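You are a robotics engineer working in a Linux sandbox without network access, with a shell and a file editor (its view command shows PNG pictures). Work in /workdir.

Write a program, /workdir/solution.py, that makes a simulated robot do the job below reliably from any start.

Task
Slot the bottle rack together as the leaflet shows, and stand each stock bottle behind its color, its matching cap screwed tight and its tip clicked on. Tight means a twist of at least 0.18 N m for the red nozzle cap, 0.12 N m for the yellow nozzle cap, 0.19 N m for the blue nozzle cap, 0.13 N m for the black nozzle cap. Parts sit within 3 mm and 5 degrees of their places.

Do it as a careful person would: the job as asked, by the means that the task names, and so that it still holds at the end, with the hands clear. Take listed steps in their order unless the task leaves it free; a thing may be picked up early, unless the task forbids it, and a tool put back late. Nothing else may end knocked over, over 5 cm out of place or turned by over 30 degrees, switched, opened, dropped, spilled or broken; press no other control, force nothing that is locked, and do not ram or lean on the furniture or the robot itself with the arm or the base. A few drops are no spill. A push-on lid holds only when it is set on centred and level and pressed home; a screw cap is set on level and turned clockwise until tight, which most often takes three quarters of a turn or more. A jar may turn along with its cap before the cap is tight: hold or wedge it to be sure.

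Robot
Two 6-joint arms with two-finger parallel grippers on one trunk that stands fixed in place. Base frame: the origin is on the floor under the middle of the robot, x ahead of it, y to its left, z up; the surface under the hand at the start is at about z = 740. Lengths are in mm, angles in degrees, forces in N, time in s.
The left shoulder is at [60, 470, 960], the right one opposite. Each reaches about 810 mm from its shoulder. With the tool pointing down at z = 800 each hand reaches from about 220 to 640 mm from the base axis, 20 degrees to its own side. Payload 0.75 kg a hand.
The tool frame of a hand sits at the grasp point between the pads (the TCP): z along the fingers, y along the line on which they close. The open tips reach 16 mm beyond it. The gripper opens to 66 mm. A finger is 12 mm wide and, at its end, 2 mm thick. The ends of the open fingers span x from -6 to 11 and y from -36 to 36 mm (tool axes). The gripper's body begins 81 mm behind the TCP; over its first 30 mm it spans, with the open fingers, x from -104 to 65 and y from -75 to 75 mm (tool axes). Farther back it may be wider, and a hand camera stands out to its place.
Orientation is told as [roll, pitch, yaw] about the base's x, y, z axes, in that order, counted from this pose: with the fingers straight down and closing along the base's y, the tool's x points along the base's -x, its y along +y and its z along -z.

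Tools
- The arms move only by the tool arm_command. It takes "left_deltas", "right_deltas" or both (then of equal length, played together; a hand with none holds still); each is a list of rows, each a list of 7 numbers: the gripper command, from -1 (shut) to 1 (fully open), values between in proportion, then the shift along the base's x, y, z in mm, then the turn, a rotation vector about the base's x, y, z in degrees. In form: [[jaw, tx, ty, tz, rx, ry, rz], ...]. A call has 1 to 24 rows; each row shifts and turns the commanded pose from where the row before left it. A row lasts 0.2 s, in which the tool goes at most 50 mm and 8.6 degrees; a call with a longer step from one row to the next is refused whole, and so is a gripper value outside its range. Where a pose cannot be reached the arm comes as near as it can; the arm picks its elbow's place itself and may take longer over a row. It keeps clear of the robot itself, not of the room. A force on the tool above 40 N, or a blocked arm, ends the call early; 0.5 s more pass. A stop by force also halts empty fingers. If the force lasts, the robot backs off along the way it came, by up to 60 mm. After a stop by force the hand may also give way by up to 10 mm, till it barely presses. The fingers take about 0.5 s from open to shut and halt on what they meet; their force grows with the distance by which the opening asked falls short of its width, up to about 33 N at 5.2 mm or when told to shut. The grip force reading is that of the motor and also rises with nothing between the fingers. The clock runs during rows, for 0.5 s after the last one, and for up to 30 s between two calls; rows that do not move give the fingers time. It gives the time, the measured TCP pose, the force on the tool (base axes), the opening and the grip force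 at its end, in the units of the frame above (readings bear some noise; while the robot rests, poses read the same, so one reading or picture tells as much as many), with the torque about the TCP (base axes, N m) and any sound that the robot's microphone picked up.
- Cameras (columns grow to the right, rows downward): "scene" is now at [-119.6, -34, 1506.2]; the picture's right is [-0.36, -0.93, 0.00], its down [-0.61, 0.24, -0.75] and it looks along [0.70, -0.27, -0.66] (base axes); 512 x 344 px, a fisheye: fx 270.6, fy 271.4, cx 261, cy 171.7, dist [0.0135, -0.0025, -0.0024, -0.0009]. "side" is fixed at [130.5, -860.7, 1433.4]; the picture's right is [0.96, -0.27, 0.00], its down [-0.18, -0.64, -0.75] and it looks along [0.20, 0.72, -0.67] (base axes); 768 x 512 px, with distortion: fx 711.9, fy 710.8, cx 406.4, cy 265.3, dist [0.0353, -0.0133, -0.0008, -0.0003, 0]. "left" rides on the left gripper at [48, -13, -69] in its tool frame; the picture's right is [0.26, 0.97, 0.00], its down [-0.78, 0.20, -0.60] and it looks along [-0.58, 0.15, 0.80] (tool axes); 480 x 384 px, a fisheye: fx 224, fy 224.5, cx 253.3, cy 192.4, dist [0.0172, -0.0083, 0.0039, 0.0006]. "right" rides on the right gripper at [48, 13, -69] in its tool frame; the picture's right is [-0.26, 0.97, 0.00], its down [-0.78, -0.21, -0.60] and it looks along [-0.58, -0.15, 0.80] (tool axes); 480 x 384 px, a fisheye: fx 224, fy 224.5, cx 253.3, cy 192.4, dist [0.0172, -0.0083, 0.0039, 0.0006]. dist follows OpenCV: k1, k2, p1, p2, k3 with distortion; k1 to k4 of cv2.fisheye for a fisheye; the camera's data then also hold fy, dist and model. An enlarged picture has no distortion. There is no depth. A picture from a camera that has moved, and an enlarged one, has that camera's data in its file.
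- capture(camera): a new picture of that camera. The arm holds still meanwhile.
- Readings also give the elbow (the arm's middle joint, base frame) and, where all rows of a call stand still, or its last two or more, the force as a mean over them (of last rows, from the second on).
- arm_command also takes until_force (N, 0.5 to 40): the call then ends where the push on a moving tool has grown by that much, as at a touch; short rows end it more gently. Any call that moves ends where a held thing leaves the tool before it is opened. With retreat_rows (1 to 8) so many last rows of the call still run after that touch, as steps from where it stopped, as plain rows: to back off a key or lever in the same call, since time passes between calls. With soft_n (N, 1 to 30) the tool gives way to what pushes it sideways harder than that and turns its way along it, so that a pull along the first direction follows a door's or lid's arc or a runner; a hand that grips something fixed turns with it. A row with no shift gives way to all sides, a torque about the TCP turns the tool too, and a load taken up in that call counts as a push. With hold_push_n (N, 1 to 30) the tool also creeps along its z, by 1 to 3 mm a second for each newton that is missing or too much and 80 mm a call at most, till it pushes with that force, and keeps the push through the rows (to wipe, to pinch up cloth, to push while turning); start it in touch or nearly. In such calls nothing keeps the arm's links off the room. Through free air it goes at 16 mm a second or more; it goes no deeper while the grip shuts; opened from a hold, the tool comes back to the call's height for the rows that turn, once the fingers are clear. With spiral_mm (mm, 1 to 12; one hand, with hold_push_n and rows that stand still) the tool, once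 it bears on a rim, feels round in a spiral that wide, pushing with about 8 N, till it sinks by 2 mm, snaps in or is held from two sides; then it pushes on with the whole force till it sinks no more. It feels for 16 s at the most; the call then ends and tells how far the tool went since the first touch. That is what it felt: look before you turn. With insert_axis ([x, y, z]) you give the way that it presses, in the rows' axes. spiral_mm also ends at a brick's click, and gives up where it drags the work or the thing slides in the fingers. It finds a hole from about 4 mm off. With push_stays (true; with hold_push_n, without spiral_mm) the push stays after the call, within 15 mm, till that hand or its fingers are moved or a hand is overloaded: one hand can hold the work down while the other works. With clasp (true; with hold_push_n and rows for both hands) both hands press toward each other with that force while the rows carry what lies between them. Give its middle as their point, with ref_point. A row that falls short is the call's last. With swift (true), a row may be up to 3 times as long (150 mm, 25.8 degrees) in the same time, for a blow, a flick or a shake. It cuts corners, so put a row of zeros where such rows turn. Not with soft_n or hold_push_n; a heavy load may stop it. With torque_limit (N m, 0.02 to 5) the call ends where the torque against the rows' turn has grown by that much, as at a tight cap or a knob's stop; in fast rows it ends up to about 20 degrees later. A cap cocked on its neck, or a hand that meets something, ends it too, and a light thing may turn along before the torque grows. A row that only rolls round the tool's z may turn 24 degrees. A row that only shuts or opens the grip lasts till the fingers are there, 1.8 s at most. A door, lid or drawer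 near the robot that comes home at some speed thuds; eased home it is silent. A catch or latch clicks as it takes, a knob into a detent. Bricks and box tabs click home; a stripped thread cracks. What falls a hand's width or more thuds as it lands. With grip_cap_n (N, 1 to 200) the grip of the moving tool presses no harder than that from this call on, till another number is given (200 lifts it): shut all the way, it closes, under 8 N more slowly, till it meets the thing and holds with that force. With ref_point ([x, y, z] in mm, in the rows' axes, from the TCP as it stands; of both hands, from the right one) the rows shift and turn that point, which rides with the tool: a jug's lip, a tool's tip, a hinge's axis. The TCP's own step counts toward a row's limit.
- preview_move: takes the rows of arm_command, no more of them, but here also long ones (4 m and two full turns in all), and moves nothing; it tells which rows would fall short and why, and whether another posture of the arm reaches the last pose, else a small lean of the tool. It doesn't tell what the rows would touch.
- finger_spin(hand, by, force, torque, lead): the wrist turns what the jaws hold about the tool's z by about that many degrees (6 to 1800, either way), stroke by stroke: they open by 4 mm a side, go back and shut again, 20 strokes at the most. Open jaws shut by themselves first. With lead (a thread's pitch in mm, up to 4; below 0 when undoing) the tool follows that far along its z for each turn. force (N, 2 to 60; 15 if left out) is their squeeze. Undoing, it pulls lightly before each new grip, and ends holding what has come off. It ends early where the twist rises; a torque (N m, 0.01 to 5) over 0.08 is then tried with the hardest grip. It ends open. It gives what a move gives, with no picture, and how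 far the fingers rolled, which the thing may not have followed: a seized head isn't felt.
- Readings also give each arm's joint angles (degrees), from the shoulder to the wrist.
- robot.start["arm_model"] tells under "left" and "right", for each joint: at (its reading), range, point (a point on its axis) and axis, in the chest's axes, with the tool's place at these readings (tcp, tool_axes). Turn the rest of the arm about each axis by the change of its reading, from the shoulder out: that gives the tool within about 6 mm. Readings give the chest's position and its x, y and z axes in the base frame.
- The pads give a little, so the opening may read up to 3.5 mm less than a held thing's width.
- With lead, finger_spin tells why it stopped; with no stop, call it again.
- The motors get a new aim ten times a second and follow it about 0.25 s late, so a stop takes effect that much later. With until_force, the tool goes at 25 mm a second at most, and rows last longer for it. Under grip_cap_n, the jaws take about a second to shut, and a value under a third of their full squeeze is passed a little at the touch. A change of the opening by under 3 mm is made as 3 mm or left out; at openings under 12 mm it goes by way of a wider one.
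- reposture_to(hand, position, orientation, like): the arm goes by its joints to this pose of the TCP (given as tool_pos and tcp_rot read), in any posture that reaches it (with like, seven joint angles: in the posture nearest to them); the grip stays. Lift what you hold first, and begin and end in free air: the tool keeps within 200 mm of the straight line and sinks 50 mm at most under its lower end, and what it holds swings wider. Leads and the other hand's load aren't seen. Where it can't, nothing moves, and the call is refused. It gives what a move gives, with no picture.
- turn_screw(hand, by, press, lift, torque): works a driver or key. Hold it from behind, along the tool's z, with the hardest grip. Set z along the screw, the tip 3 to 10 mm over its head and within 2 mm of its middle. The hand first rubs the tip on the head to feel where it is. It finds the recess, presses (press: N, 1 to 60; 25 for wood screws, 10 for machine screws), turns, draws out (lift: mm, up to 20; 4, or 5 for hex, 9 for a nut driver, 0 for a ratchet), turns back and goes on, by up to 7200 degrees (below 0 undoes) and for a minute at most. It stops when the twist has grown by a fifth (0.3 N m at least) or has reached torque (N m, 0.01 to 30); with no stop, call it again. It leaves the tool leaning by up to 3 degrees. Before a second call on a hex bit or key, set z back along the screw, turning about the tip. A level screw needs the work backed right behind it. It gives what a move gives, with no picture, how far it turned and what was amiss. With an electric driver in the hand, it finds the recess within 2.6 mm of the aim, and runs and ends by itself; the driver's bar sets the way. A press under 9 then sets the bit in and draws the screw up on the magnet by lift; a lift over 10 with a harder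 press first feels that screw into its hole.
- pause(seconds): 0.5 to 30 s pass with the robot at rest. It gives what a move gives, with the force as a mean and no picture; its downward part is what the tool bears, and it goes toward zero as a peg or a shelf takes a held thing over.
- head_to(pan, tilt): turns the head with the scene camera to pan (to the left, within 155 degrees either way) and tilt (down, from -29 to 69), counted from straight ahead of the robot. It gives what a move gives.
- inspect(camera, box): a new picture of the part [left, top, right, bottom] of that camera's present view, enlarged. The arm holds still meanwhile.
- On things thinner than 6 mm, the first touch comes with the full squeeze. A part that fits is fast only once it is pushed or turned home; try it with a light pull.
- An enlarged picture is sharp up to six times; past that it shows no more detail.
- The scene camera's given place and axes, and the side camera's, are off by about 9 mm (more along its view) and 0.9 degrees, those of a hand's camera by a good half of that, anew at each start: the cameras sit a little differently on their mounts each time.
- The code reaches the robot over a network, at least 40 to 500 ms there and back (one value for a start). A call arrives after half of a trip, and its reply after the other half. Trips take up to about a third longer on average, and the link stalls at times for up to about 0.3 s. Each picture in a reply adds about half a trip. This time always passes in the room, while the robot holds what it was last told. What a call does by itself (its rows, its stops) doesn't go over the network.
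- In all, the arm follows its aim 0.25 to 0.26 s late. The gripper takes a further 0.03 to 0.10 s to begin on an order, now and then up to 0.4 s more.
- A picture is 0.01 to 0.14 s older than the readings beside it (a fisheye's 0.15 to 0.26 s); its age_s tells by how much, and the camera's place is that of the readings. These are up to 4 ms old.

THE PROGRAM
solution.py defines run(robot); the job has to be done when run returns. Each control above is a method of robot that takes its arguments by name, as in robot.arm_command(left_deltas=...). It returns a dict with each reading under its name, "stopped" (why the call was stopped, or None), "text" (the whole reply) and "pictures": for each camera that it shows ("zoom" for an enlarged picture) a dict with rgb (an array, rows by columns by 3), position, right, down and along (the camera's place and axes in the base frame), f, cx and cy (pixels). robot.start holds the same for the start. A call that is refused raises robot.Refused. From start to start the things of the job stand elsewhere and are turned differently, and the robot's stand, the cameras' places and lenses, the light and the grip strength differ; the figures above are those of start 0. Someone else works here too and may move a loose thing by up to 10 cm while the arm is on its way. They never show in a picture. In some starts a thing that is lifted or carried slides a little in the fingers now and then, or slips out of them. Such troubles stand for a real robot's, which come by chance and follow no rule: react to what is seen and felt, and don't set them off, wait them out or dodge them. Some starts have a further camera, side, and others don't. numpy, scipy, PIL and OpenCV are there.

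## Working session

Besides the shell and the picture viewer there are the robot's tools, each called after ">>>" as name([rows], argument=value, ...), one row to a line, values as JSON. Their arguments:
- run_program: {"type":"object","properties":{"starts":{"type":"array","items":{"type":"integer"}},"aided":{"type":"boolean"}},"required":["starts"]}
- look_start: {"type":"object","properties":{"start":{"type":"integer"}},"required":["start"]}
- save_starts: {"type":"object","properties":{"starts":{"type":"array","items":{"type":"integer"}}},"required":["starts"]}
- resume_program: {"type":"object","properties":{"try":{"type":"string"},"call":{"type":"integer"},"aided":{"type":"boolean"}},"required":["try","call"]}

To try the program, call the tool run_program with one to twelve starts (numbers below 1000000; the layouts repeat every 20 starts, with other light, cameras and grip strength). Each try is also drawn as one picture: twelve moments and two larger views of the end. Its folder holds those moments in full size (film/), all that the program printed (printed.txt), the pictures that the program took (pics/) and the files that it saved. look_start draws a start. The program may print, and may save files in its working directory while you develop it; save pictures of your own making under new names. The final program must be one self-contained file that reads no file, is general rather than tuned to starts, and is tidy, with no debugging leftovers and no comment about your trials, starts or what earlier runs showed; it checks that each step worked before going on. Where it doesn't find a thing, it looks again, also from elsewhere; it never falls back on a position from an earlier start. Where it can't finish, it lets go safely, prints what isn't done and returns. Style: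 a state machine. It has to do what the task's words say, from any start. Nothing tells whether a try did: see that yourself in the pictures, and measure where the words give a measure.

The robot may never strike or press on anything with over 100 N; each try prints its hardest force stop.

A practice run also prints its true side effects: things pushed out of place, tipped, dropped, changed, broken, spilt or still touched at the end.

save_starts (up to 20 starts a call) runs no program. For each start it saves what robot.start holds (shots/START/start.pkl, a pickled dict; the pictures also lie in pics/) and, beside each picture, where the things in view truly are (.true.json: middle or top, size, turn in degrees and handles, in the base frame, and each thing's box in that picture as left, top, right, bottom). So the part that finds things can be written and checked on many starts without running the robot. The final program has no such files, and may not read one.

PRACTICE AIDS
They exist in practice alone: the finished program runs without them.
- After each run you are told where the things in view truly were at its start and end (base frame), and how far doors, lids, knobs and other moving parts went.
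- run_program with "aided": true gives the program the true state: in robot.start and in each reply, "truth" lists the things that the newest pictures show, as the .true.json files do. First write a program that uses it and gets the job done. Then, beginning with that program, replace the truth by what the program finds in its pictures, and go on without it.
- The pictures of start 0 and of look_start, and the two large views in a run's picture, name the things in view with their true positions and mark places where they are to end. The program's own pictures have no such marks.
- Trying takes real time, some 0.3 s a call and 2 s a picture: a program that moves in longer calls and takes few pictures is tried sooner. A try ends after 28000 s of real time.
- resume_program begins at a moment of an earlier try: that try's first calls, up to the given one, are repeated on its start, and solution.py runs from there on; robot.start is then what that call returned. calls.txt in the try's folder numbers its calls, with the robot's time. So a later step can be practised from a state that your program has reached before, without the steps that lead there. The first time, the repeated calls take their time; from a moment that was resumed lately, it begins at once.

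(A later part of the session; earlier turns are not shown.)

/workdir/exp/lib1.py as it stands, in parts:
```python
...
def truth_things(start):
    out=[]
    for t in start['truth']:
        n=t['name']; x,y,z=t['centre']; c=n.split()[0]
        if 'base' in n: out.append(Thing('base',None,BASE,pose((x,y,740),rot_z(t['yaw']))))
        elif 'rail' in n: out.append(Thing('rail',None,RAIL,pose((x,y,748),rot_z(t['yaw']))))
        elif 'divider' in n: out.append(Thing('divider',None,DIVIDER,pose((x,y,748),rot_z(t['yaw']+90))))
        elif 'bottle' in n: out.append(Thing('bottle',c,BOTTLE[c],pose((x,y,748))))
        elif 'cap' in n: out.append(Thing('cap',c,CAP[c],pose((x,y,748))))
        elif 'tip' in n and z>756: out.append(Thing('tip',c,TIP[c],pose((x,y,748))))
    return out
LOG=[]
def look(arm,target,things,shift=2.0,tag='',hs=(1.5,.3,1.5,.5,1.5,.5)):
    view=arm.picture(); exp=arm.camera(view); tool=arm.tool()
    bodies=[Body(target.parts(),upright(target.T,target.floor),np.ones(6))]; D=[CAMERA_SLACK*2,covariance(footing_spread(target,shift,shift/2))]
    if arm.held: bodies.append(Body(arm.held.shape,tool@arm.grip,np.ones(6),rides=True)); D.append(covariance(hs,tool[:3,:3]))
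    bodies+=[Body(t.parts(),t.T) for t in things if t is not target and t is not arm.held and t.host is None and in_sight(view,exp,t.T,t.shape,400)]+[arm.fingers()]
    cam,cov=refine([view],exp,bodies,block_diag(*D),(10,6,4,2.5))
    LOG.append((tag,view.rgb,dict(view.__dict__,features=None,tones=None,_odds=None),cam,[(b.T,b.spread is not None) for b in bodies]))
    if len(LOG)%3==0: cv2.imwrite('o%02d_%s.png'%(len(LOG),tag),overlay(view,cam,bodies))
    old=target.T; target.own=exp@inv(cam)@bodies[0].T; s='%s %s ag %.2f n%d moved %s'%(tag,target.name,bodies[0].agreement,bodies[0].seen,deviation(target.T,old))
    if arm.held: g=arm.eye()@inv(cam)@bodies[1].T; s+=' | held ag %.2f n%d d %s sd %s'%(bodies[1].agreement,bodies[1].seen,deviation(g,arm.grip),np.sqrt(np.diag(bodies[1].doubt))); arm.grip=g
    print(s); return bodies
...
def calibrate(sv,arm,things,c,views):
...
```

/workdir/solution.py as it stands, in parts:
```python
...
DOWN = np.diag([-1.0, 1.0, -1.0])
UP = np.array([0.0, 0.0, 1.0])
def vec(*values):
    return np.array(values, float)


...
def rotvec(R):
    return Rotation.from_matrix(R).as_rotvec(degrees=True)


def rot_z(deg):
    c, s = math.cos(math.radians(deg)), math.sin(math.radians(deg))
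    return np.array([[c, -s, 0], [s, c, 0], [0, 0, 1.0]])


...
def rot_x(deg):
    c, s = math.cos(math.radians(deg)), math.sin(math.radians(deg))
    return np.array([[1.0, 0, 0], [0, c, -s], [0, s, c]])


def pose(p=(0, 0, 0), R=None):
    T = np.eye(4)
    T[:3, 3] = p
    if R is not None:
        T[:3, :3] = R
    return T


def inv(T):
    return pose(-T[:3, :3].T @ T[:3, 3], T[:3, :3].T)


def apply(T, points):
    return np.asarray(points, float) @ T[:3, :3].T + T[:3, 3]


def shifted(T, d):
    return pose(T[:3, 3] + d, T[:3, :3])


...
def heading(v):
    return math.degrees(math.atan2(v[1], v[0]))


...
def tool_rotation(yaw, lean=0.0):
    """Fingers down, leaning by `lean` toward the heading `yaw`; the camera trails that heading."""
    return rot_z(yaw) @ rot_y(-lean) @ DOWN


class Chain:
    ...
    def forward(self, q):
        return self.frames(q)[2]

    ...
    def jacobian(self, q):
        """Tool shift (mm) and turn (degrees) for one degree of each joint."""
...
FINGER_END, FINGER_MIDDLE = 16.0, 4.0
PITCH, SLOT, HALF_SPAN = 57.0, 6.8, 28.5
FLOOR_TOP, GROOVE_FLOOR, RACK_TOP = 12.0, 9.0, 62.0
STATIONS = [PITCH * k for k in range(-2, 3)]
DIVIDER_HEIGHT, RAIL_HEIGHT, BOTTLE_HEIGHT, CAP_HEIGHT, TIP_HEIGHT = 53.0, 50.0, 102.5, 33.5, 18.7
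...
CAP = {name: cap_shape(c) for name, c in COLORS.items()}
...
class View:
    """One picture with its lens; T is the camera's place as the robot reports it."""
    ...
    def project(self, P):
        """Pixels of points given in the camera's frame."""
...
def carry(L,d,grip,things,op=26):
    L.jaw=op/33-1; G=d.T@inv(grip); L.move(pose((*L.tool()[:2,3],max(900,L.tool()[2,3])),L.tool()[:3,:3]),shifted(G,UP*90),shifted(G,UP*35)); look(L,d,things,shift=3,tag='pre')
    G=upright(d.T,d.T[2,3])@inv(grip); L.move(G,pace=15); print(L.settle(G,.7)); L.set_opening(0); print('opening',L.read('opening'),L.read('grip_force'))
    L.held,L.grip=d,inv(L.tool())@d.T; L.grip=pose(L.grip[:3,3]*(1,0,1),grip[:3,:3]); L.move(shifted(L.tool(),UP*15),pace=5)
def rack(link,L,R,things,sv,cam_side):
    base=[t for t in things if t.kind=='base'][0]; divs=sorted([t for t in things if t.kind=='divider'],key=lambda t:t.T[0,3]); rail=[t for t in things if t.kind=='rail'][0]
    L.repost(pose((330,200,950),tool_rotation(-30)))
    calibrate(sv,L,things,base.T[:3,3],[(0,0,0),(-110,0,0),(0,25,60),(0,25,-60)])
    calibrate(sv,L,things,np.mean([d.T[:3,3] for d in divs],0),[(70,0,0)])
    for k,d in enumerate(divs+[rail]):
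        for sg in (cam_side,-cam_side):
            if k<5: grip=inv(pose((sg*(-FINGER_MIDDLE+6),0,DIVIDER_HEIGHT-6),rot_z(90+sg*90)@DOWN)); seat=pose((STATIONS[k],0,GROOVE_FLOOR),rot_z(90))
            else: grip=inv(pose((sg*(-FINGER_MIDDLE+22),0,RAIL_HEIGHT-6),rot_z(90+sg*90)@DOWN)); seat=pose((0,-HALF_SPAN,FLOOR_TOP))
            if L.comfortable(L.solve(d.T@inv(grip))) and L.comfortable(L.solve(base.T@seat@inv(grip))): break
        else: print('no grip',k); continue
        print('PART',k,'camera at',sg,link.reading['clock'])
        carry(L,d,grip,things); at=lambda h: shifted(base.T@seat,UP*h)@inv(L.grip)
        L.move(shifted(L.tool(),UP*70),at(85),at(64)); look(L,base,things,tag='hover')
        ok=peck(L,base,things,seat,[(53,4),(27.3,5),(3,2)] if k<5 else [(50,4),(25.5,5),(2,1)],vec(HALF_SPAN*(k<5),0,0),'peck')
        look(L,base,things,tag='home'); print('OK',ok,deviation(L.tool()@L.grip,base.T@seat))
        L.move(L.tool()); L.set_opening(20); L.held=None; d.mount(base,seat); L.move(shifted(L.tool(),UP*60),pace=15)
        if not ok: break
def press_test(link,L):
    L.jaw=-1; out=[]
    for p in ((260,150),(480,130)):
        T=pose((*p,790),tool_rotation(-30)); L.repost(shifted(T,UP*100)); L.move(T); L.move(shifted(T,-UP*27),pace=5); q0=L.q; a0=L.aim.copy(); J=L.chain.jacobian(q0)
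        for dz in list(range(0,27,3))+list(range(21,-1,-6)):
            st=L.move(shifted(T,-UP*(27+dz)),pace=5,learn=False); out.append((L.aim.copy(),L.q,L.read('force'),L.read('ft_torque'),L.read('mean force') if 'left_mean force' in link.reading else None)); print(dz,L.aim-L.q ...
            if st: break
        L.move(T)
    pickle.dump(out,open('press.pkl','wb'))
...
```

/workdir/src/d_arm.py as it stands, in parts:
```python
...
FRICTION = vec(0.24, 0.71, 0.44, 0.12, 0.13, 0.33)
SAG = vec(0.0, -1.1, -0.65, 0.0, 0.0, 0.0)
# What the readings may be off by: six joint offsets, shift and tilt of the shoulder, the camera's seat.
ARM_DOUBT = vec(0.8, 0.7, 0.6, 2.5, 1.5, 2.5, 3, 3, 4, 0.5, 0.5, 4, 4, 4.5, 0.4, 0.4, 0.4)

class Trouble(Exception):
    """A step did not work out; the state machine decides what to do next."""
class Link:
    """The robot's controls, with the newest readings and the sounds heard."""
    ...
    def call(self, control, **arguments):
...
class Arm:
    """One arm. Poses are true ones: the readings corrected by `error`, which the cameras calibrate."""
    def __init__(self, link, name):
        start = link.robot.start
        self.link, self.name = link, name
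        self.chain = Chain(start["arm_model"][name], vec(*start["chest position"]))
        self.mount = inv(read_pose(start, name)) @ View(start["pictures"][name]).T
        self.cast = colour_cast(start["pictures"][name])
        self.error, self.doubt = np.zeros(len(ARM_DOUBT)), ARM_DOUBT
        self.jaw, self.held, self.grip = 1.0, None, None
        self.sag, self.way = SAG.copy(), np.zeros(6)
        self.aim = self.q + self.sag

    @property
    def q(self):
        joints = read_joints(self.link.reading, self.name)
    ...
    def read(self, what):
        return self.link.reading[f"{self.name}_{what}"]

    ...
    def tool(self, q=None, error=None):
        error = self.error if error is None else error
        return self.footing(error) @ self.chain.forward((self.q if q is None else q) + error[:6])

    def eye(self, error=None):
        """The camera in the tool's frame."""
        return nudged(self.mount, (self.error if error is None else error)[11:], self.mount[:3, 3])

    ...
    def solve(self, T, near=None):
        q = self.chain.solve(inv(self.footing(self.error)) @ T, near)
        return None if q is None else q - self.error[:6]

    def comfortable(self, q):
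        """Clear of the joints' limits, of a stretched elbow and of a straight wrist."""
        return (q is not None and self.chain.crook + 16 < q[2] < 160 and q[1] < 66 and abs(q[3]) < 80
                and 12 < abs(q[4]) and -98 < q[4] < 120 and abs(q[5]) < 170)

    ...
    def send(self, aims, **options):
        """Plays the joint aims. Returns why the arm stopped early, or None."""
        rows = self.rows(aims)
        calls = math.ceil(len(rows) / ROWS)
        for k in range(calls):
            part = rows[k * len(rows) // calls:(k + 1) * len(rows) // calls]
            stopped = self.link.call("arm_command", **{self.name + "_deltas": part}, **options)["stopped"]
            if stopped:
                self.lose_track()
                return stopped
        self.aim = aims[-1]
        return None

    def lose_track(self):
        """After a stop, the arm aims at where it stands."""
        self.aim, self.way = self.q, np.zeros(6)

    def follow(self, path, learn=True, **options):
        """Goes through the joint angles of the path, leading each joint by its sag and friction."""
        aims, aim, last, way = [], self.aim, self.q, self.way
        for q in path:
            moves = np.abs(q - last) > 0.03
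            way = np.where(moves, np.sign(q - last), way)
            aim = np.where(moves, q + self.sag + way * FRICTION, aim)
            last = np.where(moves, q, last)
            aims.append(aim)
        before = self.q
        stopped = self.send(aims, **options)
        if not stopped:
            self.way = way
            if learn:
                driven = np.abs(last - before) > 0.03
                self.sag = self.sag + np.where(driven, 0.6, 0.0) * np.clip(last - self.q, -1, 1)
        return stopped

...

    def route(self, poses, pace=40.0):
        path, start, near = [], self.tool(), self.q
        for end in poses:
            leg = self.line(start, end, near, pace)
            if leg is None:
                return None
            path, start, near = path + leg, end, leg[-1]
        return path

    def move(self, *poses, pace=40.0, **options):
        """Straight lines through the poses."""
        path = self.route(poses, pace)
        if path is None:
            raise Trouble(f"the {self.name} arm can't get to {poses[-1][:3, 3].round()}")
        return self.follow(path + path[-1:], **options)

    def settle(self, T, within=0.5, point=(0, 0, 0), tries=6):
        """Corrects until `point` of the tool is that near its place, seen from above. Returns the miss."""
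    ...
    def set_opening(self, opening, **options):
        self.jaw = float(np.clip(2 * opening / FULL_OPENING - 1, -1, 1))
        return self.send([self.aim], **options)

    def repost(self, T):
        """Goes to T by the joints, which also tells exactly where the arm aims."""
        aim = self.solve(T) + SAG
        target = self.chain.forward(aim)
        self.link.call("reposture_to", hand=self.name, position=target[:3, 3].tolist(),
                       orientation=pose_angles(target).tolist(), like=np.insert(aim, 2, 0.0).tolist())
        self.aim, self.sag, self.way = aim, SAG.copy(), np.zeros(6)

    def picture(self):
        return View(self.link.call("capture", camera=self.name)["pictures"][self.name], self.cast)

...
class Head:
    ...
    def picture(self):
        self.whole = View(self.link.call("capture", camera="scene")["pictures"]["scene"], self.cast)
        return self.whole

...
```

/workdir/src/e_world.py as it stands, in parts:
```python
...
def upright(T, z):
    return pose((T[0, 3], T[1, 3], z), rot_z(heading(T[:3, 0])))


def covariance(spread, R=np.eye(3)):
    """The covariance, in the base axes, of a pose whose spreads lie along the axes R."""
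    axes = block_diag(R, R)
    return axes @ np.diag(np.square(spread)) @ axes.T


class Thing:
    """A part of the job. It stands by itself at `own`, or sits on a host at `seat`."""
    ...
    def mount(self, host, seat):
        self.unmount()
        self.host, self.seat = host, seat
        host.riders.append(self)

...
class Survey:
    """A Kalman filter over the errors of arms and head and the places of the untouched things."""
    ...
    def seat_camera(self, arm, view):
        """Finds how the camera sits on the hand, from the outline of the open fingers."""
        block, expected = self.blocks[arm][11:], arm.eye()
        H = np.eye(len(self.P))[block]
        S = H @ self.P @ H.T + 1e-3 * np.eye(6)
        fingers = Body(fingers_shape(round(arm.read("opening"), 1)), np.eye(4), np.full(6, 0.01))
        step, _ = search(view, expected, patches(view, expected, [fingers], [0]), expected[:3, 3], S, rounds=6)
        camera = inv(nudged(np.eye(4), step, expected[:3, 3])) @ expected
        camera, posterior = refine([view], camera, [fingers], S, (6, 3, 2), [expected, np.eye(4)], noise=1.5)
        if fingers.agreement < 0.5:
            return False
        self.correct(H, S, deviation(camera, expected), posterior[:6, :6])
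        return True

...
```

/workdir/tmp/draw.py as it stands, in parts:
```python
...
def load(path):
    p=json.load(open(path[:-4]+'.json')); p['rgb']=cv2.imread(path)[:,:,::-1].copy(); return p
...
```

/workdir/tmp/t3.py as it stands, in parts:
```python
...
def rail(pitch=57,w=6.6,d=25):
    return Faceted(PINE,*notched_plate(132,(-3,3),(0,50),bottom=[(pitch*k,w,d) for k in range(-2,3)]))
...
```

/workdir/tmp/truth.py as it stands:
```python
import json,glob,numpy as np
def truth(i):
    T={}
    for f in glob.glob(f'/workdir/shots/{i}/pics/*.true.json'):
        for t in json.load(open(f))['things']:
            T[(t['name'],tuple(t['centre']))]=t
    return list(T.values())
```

View /workdir/tmp/s1.png

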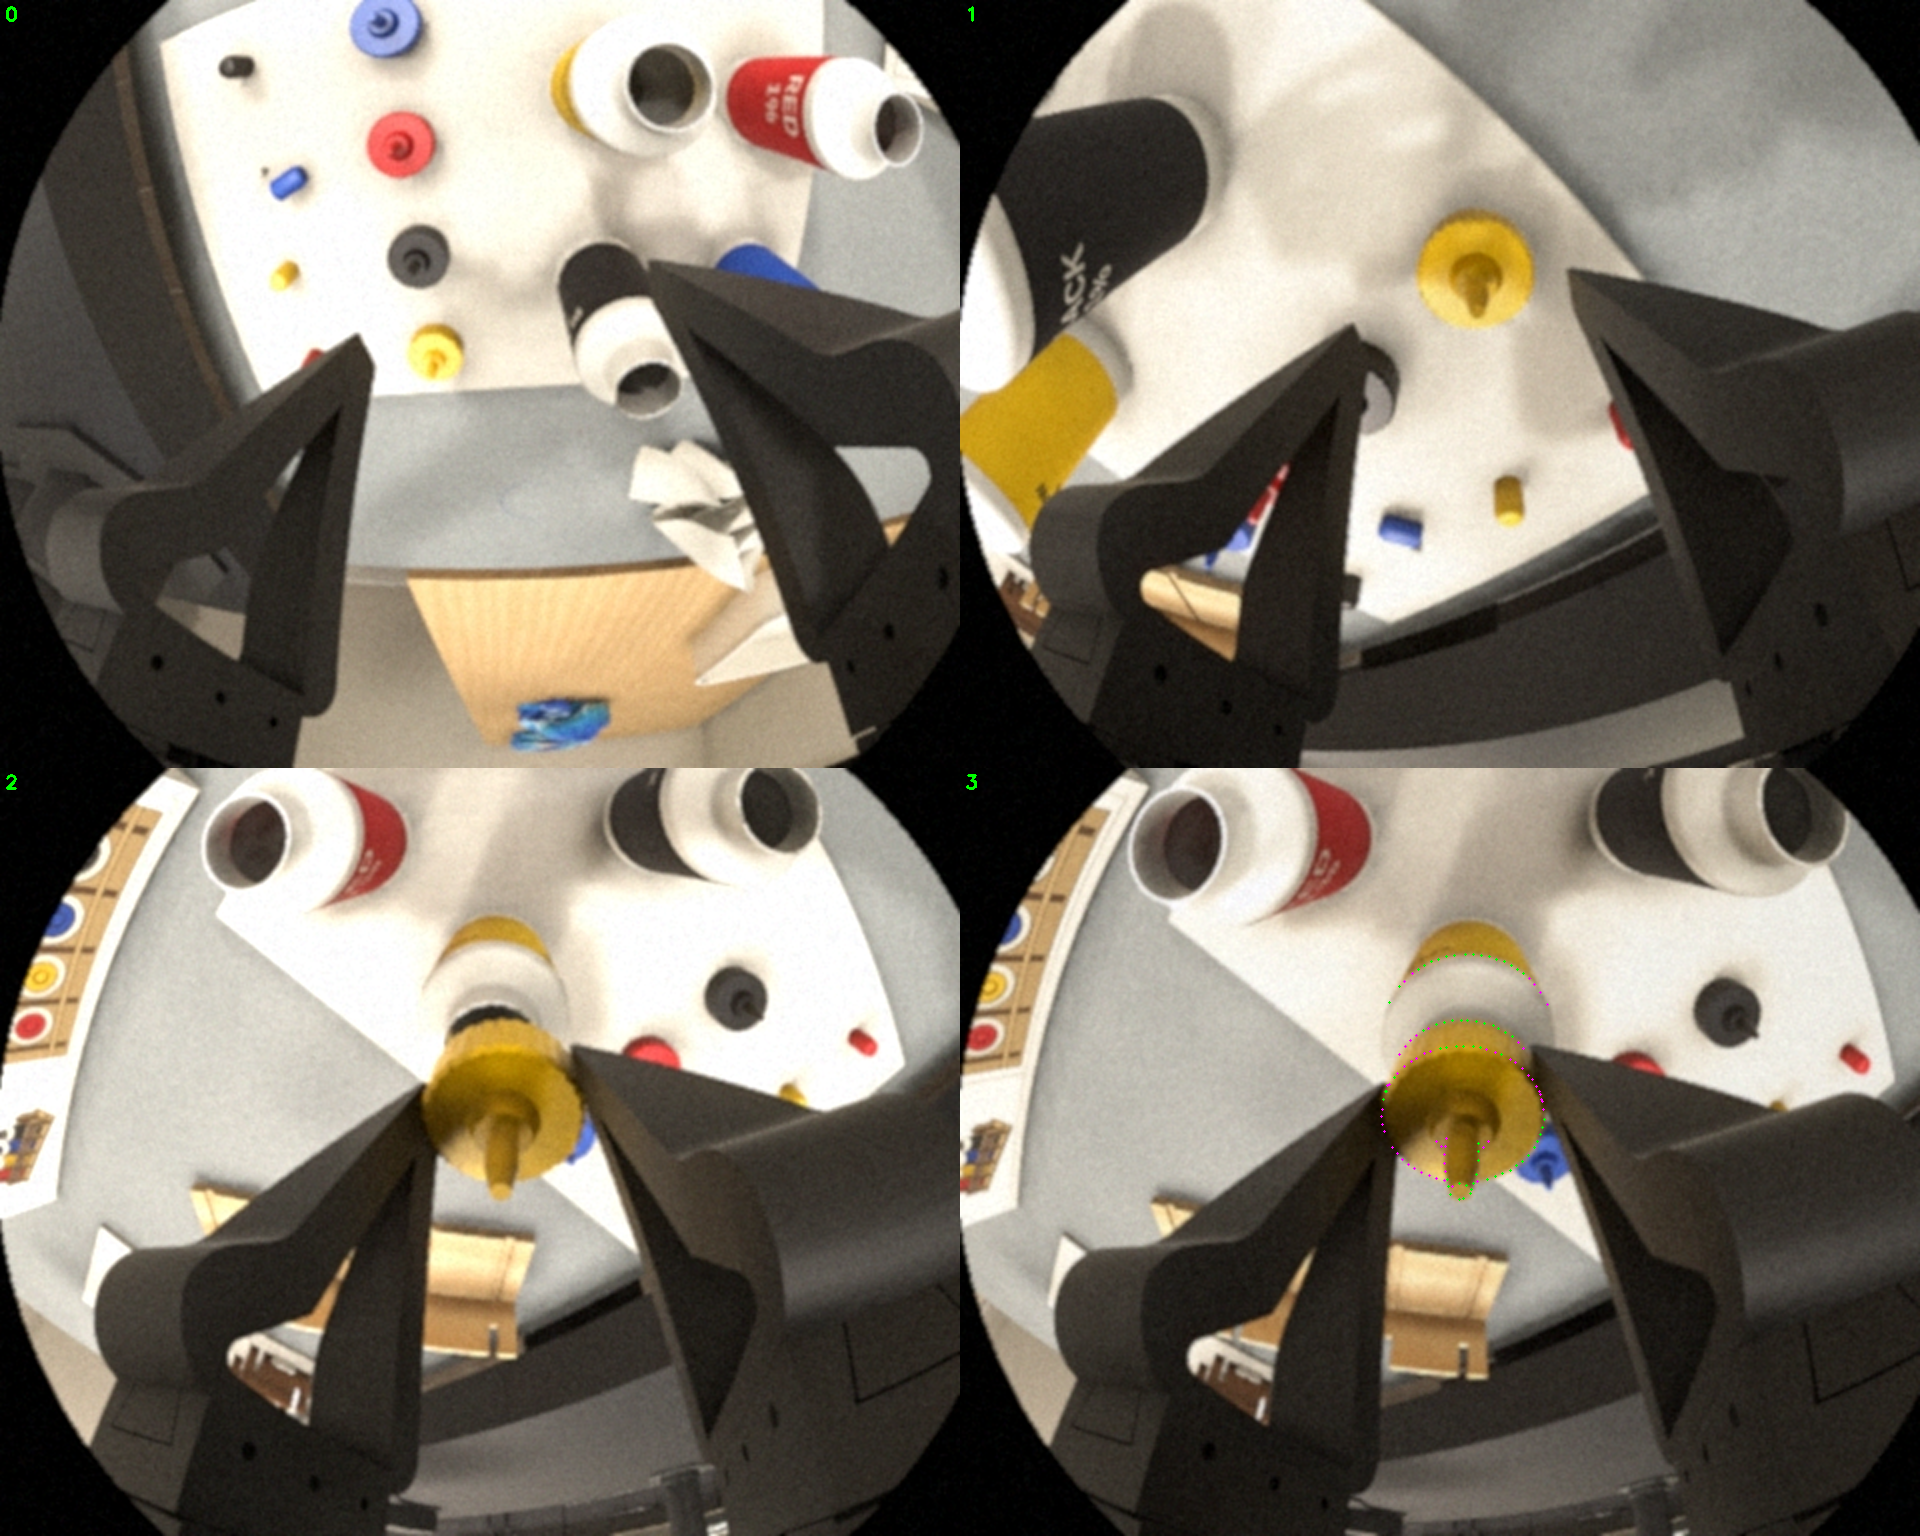

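```bash
cd /workdir && python - <<'E'
import re
p='src/d_arm.py'; s=open(p).read()
s=s.replace('''SAG = vec(0.0, -1.1, -0.65, 0.0, 0.0, 0.0)
''','''SAG = vec(0.0, -1.1, -0.65, 0.0, 0.0, 0.0)
GIVE = vec(0.0, 0.19, 0.23, 0.0, 0.9, 0.0)
''')
s=s.replace('''        self.aim = self.q + self.sag

    @property
    def q''','''        self.aim, self.goal = self.q + self.sag, self.q

    @property
    def q''')
s=s.replace('''        self.aim, self.way = self.q, np.zeros(6)

    def follow(self, path, learn=True, **options):
        """Goes through the joint angles of the path, leading each joint by its sag and friction."""
        aims, aim, last, way = [], self.aim, self.q, self.way
''','''        self.aim, self.goal, self.way = self.q, self.q, np.zeros(6)

    def follow(self, path, touching=False, **options):
        """Goes through the joint angles of the path, leading each joint by its sag and friction."""
        aims, aim, last, way = [], self.aim, self.goal if touching else self.q, self.way
''')
s=s.replace('''            self.way = way
            if learn:
''','''            self.way, self.goal = way, last
            if not touching:
''')
s=s.replace('''    def route(self, poses, pace=40.0):
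        path, start, near = [], self.tool(), self.q
''','''    def route(self, poses, pace=40.0, near=None):
        near = self.q if near is None else near
        path, start = [], self.tool(near)
''')
s=s.replace('''    def move(self, *poses, pace=40.0, **options):
        """Straight lines through the poses."""
        path = self.route(poses, pace)
        if path is None:
            raise Trouble(f"the {self.name} arm can't get to {poses[-1][:3, 3].round()}")
        return self.follow(path + path[-1:], **options)
''','''    def move(self, *poses, pace=40.0, touching=False, **options):
        """Straight lines through the poses; in touch with something, from the last goal on."""
        path = self.route(poses, pace, self.goal if touching else None)
        if path is None:
            raise Trouble(f"the {self.name} arm can't get to {poses[-1][:3, 3].round()}")
        return self.follow(path + path[-1:], touching, **options)

    def bearing(self, q, force):
        """The aim with which the tool, held up at q, bears straight down with that force."""
        torque = np.degrees(self.chain.jacobian(q)[2]) * -force / 1000
        way = np.where(np.abs(GIVE * torque) > 0.1, np.sign(torque), self.way)
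        return q + self.sag + GIVE * torque + way * FRICTION
''')
s=s.replace("self.aim, self.sag, self.way = aim, SAG.copy(), np.zeros(6)","self.aim, self.goal, self.sag, self.way = aim, self.q, SAG.copy(), np.zeros(6)")
open(p,'w').write(s)
p='src/e_world.py'; s=open(p).read()
s=s.replace('''def covariance(spread, R=np.eye(3)):
    """The covariance, in the base axes, of a pose whose spreads lie along the axes R."""
    axes = block_diag(R, R)
''','''def covariance(spread, R=np.eye(3), lever=np.zeros(3)):
    """The covariance, in the base axes, of a pose that shifts along and turns about the axes R,
    which meet `lever` away from it."""
    axes = block_diag(R, R)
    axes[:3, 3:] = np.radians(np.cross(R.T, lever)).T
''')
open(p,'w').write(s)
p='exp/lib1.py'; s=open(p).read()
s=s.replace("hs=(1.5,.3,1.5,.5,1.5,.5)","hs=(1.0,.3,1.0,.5,2.5,.5)").replace("covariance(hs,tool[:3,:3])","covariance(hs,tool[:3,:3],tool[:3,:3]@(arm.grip[:3,3]-(4,0,6)))")
s=s.replace("    return out\nLOG","""    g=lambda n:[t for t in out if t.name==n]
    if g('red cap') and g('yellow cap'): out.append(Thing('cap','black',CAP['black'],pose((g('red cap')[0].T[:3,3]+g('yellow cap')[0].T[:3,3])/2)))
    return out\nLOG""")
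open(p,'w').write(s)
E
cat > exp/e8.py <<'E'
def say(r): return ' / '.join(l for l in r['text'].split('\n') if not l.startswith(('left','right','chest','head','clock','stops so')))
def carry(L,d,grip,things,op=26):
    L.jaw=op/33-1; G=d.T@inv(grip); L.move(pose((*L.tool()[:2,3],max(900,L.tool()[2,3])),L.tool()[:3,:3]),pose((*G[:2,3],900),G[:3,:3]),shifted(G,UP*35)); look(L,d,things,shift=3,tag='pre')
    G=upright(d.T,d.T[2,3])@inv(grip); L.move(G,pace=15); L.settle(G,.8); L.set_opening(0); print('opening',L.read('opening'),L.read('grip_force'))
    L.held,L.grip=d,inv(L.tool())@d.T; L.grip=pose(L.grip[:3,3]*(1,0,1)+grip[:3,3]*(0,1,0),grip[:3,:3])
def slot_in(L,base,things,seat,h1,h2,h3,off,cross):
    def at(h,dx=0,dy=0,tilt=0,yaw=0): return base.T@seat@pose((cross,0,0),rot_z(yaw))@pose((dx-cross,dy,h),rot_x(tilt))@inv(L.grip)
    def state(): e=inv(base.T@seat)@L.tool()@L.grip; return np.r_[apply(e,(cross,0,0))-(cross,0,0),rotvec(e[:3,:3])]
    def show(tag): print('  ',tag,state(),L.read('force'),say(L.link.reading)); return state()[2]
    s=max((1,-1),key=lambda s:L.solve(at(h1,0,0,6*s))[2] if L.solve(at(h1,0,0,6*s)) is not None else 0); tilt=6*s
    # low corner is at -y for positive tilt
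    L.move(shifted(L.tool(),UP*70),at(h1+35,off),at(h1+9,off,1.5*s,tilt)); look(L,base,things,tag='hover')
    L.move(at(h1+3,off,1.5*s,tilt),pace=4); show('free')
    L.move(at(h1-3,off,1.5*s,tilt),pace=2.5,touching=True); z=show('touch')
    for dy in (0,-1.5,-3,-4.5,-6):
        L.move(at(z-3.5,off,dy*s,tilt),pace=1,touching=True); z2=show('sweep %g'%dy)
        if z2<h1-4: break
        z=z2
    else: return False
    L.move(at(z2-1,off,0,0),pace=4); look(L,base,things,tag='in1')
    L.move(at(h2+3,off),pace=5,touching=True); show('free')
    L.move(at(h2-3,off),pace=2.5,touching=True); z=z0=show('touch')
    for k in range(1,8):
        dx=off*(1-k*1.5/abs(off))
        L.move(at(z-3.5,dx),pace=1,touching=True); z2=show('slide %g'%dx)
        if z2<h2-4.5: break
        z=z2
    else: return False
    L.move(at(z2-1),pace=4); look(L,base,things,tag='in2')
    L.move(at(h3+3),pace=5,touching=True); show('free')
    L.move(at(h3-3.5),pace=2.5,touching=True); z=show('touch')
    for yaw in ((1.5,-1.5,0) if h3 else (0,)):
        L.move(*[at(z-3.5,yaw=yaw*k) for k in (0,.3,.6,.8,1)],touching=True); z=show('twist %g'%yaw)
    print('   drop since block',z0-z,'expected',h2)
    L.move(L.tool()); look(L,base,things,tag='home'); show('home')
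    return True
def rack(link,L,R,things,sv):
    base=[t for t in things if t.kind=='base'][0]; divs=sorted([t for t in things if t.kind=='divider'],key=lambda t:t.T[0,3]); rail=[t for t in things if t.kind=='rail'][0]
    L.repost(pose((330,200,950),tool_rotation(-30)))
    calibrate(sv,L,things,base.T[:3,3],[(0,0,0),(-110,0,0),(0,25,60),(0,25,-60)])
    calibrate(sv,L,things,np.mean([d.T[:3,3] for d in divs],0),[(70,0,0)])
    ymat=min(d.T[1,3] for d in divs); xm=rail.T[0,3]
    goal=pose((xm+10,ymat-150,740),rot_z(0 if abs(heading(base.T[:3,0]))<90 else 180))
    for sg in (1,-1):
        grip=inv(pose((28.5,HALF_SPAN,RACK_TOP-6),rot_z(90+sg*90)@DOWN))
        if L.route([shifted(base.T@inv(grip),UP*100),base.T@inv(grip),goal@inv(grip)]) and L.comfortable(L.solve(goal@inv(grip))): break
    carry(L,base,grip,things); L.move(shifted(L.tool(),UP*6),pace=5); L.move(shifted(goal@inv(L.grip),UP*6),pace=20); L.move(goal@inv(L.grip),pace=4); base.own=upright(L.tool()@L.grip,740)
    L.set_opening(24); L.held=None; L.move(shifted(L.tool(),UP*50),pace=15); look(L,base,things,shift=4,tag='moved')
    for k,d in enumerate(divs+[rail]):
        for sg in (-1,1):
            if k<5: grip=inv(pose((12+sg*-FINGER_MIDDLE*(1 if sg>0 else 1)-(2 if sg>0 else 0),0,DIVIDER_HEIGHT-3),rot_z(90+sg*90)@DOWN)); seat=pose((STATIONS[k],0,GROOVE_FLOOR),rot_z(90))
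            else: grip=inv(pose((sg*(-FINGER_MIDDLE+18),0,RAIL_HEIGHT-6),rot_z(90+sg*90)@DOWN)); seat=pose((0,-HALF_SPAN,FLOOR_TOP))
            if L.comfortable(L.solve(d.T@inv(grip))) and L.comfortable(L.solve(base.T@seat@inv(grip))): break
        else: print('no grip',k); continue
        print('PART',k,'camera at',sg,link.reading['clock'])
        carry(L,d,grip,things); L.move(shifted(L.tool(),UP*15),pace=5)
        ok=slot_in(L,base,things,seat,*((53,27.3,3,-3,HALF_SPAN) if k<5 else (50,22,0,3,0)))
        print('OK',ok)
        L.move(L.tool()); L.set_opening(20); L.held=None; d.mount(base,seat); L.move(shifted(L.tool(),UP*60),pace=15)
        if not ok: break
    L.move(shifted(L.tool(),UP*40)); L.picture()
def cap_test(link,R,things,sv):
    g=lambda n:[t for t in things if t.name==n][0]
    R.repost(pose((300,-300,950),tool_rotation(20)))
    calibrate(sv,R,things,g('red cap').T[:3,3]+(40,0,0),[(0,0,0),(-110,0,0),(0,25,60),(0,25,-60),(100,0,0)])
    for colour,mode in (('yellow',8),('black',20),('red','spin'),('blue','hold')):
        cap,b=g(colour+' cap'),g(colour+' bottle'); az=heading(b.T[:3,3]-R.chain.shoulder); print('CAP',colour,mode)
        cap.own=pose(cap.T[:3,3],rot_z(az+20)); grip=inv(pose((0,0,FINGER_END+2),DOWN))
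        carry(R,cap,grip,things,op=48); hs=(1.5,.3,1,1,1,.01)
        at=lambda h: pose(b.T[:3,3]+UP*(BOTTLE_HEIGHT+h),rot_z(az+140))@inv(R.grip)
        R.move(shifted(R.tool(),UP*130),at(30)); look(R,b,things,tag='hover',hs=hs); R.move(at(8),pace=5); look(R,b,things,tag='near',hs=hs)
        def state(): e=R.tool()@R.grip; return np.r_[e[:3,3]-b.T[:3,3]-UP*BOTTLE_HEIGHT,e[:2,2]*57.3,R.q[5],(R.aim-R.q)[4:]]
        def show(tag): print(' ',tag,state(),R.read('force'),R.read('ft_torque')[2],R.read('opening'),say(link.reading))
        R.settle(at(2),.5,R.grip[:3,3]); R.move(at(-8),pace=3,touching=True); show('on'); q0=R.q
        def side():
            if 'side' in link.robot.start['pictures']:
                v=View(link.robot.start['pictures']['side']); u,w=v.project(apply(inv(v.T),b.T[:3,3]+UP*80)); link.call('inspect',camera='side',box=[int(u-70),int(w-70),int(u+70),int(w+70)])
        side()
        if mode in (8,20):
            for stroke in range(2):
                for k in range(10):
                    q=q0.copy(); q[5]+=28*(k+1); a=R.bearing(q,mode); R.send([a,a]); show('turn')
                side(); q=q0.copy(); q[5]=R.q[5]; R.send([q+R.sag]); R.set_opening(44); 
                if stroke==0: R.send([q0+R.sag+R.way*FRICTION]); R.set_opening(0); show('regrip')
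        elif mode=='spin':
            for k in range(2): link.call('finger_spin',hand='right',by=500,force=20,torque=0.3,lead=3); show('spin'); side()
        else:
            for stroke in range(2):
                z=-R.chain.forward(R.q)[:3,2]*-1
                for k in range(2):
                    link.call('arm_command',right_deltas=[[-1,0,0,0,*(z*7).tolist()]]*20,hold_push_n=20,torque_limit=0.3); show('hold')
                side(); link.call('arm_command',right_deltas=[[.33,0,0,0,0,0,0]]); R.jaw=.33; show('open')
                if stroke==0: link.call('arm_command',right_deltas=[[.33,0,0,0,*(z*(q0[5]-R.q[5])/14).tolist()]]*14); link.call('arm_command',right_deltas=[[-1,0,0,0,0,0,0]]); show('regrip')
        R.jaw=.45; link.call('arm_command',right_deltas=[[.45,0,0,0,0,0,0]]); link.call('arm_command',right_deltas=[[.45,0,0,10,0,0,0]]*5); R.held=None; cap.mount(b,pose((0,0,BOTTLE_HEIGHT-10))); R.repost(shifted(R.tool(),UP*10)); R.picture()
def run(robot):
    link=Link(robot); L=Arm(link,'left'); R=Arm(link,'right'); things=truth_things(robot.start); y=[t for t in things if t.kind=='base'][0].T[1,3]
    sv=Survey([L,R],things); sv.P[34:,34:]/=16
    if y>100: R.repost(pose((270,-620,1060),tool_rotation(0))); rack(link,L,R,things,sv)
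    else: L.repost(pose((270,620,1060),tool_rotation(0))); cap_test(link,R,things,sv)
E
cat src/[a-e]_*.py exp/lib1.py exp/e8.py > solution.py; python -c "import ast;ast.parse(open('solution.py').read())"; python - <<'E'
import sys,pickle; sys.path.insert(0,'/workdir/tmp')
from truth import truth
for i in range(20):
    T=truth(i); s=pickle.load(open(f'/workdir/shots/{i}/start.pkl','rb'))
    print(i,'side' in s['pictures'],len(T),[ (t['centre'][:2],t['yaw']) for t in T if 'base' in t['name']],[t['centre'][:2] for t in T if 'bottle' in t['name'] and 'base' not in t['name']])
E
```

```text
0 True 16 [([397.0, -34.0], -54.0)] [[500.0, -289.0], [415.0, -297.0], [509.0, -388.0], [422.0, -387.0]]
1 True 16 [([468.0, 47.0], 89.0)] [[565.0, -193.0], [481.0, -199.0], [572.0, -293.0], [477.0, -307.0]]
2 True 16 [([442.0, 159.0], -20.0)] [[599.0, -123.0], [514.0, -133.0], [610.0, -223.0], [526.0, -232.0]]
3 True 16 [([333.0, 15.0], -142.0)] [[515.0, -280.0], [431.0, -272.0], [506.0, -380.0], [421.0, -372.0]]
4 True 16 [([518.0, 90.0], 152.0)] [[668.0, -185.0], [583.0, -185.0], [668.0, -285.0], [584.0, -269.0]]
5 True 16 [([472.0, 172.0], 50.0)] [[619.0, -123.0], [520.0, -109.0], [602.0, -211.0], [517.0, -208.0]]
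6 True 16 [([372.0, 121.0], 81.0)] [[574.0, -116.0], [472.0, -115.0], [574.0, -216.0], [478.0, -196.0]]
7 True 16 [([393.0, 174.0], 62.0)] [[551.0, -151.0], [466.0, -150.0], [557.0, -237.0], [466.0, -250.0]]
8 True 16 [([518.0, 30.0], -115.0)] [[609.0, -252.0], [525.0, -260.0], [619.0, -351.0], [524.0, -342.0]]
9 True 16 [([381.0, 169.0], 145.0)] [[508.0, -93.0], [423.0, -89.0], [488.0, -205.0], [418.0, -189.0]]
10 True 16 [([439.0, 71.0], 65.0)] [[562.0, -184.0], [461.0, -202.0], [571.0, -284.0], [487.0, -292.0]]
11 True 16 [([434.0, 42.0], 132.0)] [[509.0, -197.0], [424.0, -206.0], [520.0, -296.0], [435.0, -306.0]]
12 True 16 [([456.0, 69.0], -118.0)] [[546.0, -178.0], [461.0, -178.0], [547.0, -278.0], [443.0, -282.0]]
13 True 16 [([344.0, -10.0], 37.0)] [[510.0, -235.0], [425.0, -239.0], [514.0, -335.0], [429.0, -339.0]]
14 True 16 [([371.0, 277.0], 3.0)] [[507.0, -96.0], [422.0, -103.0], [508.0, -190.0], [431.0, -203.0]]
15 True 16 [([339.0, 203.0], 144.0)] [[514.0, -122.0], [429.0, -117.0], [526.0, -227.0], [422.0, -217.0]]
16 True 16 [([425.0, 158.0], -141.0)] [[564.0, -109.0], [479.0, -116.0], [587.0, -193.0], [487.0, -215.0]]
17 True 16 [([450.0, 40.0], 83.0)] [[613.0, -256.0], [528.0, -255.0], [611.0, -356.0], [526.0, -355.0]]
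18 True 16 [([470.0, 65.0], 82.0)] [[559.0, -209.0], [474.0, -218.0], [569.0, -309.0], [484.0, -317.0]]
19 True 16 [([478.0, 159.0], -73.0)] [[543.0, -166.0], [458.0, -164.0], [541.0, -266.0], [456.0, -264.0]]
```

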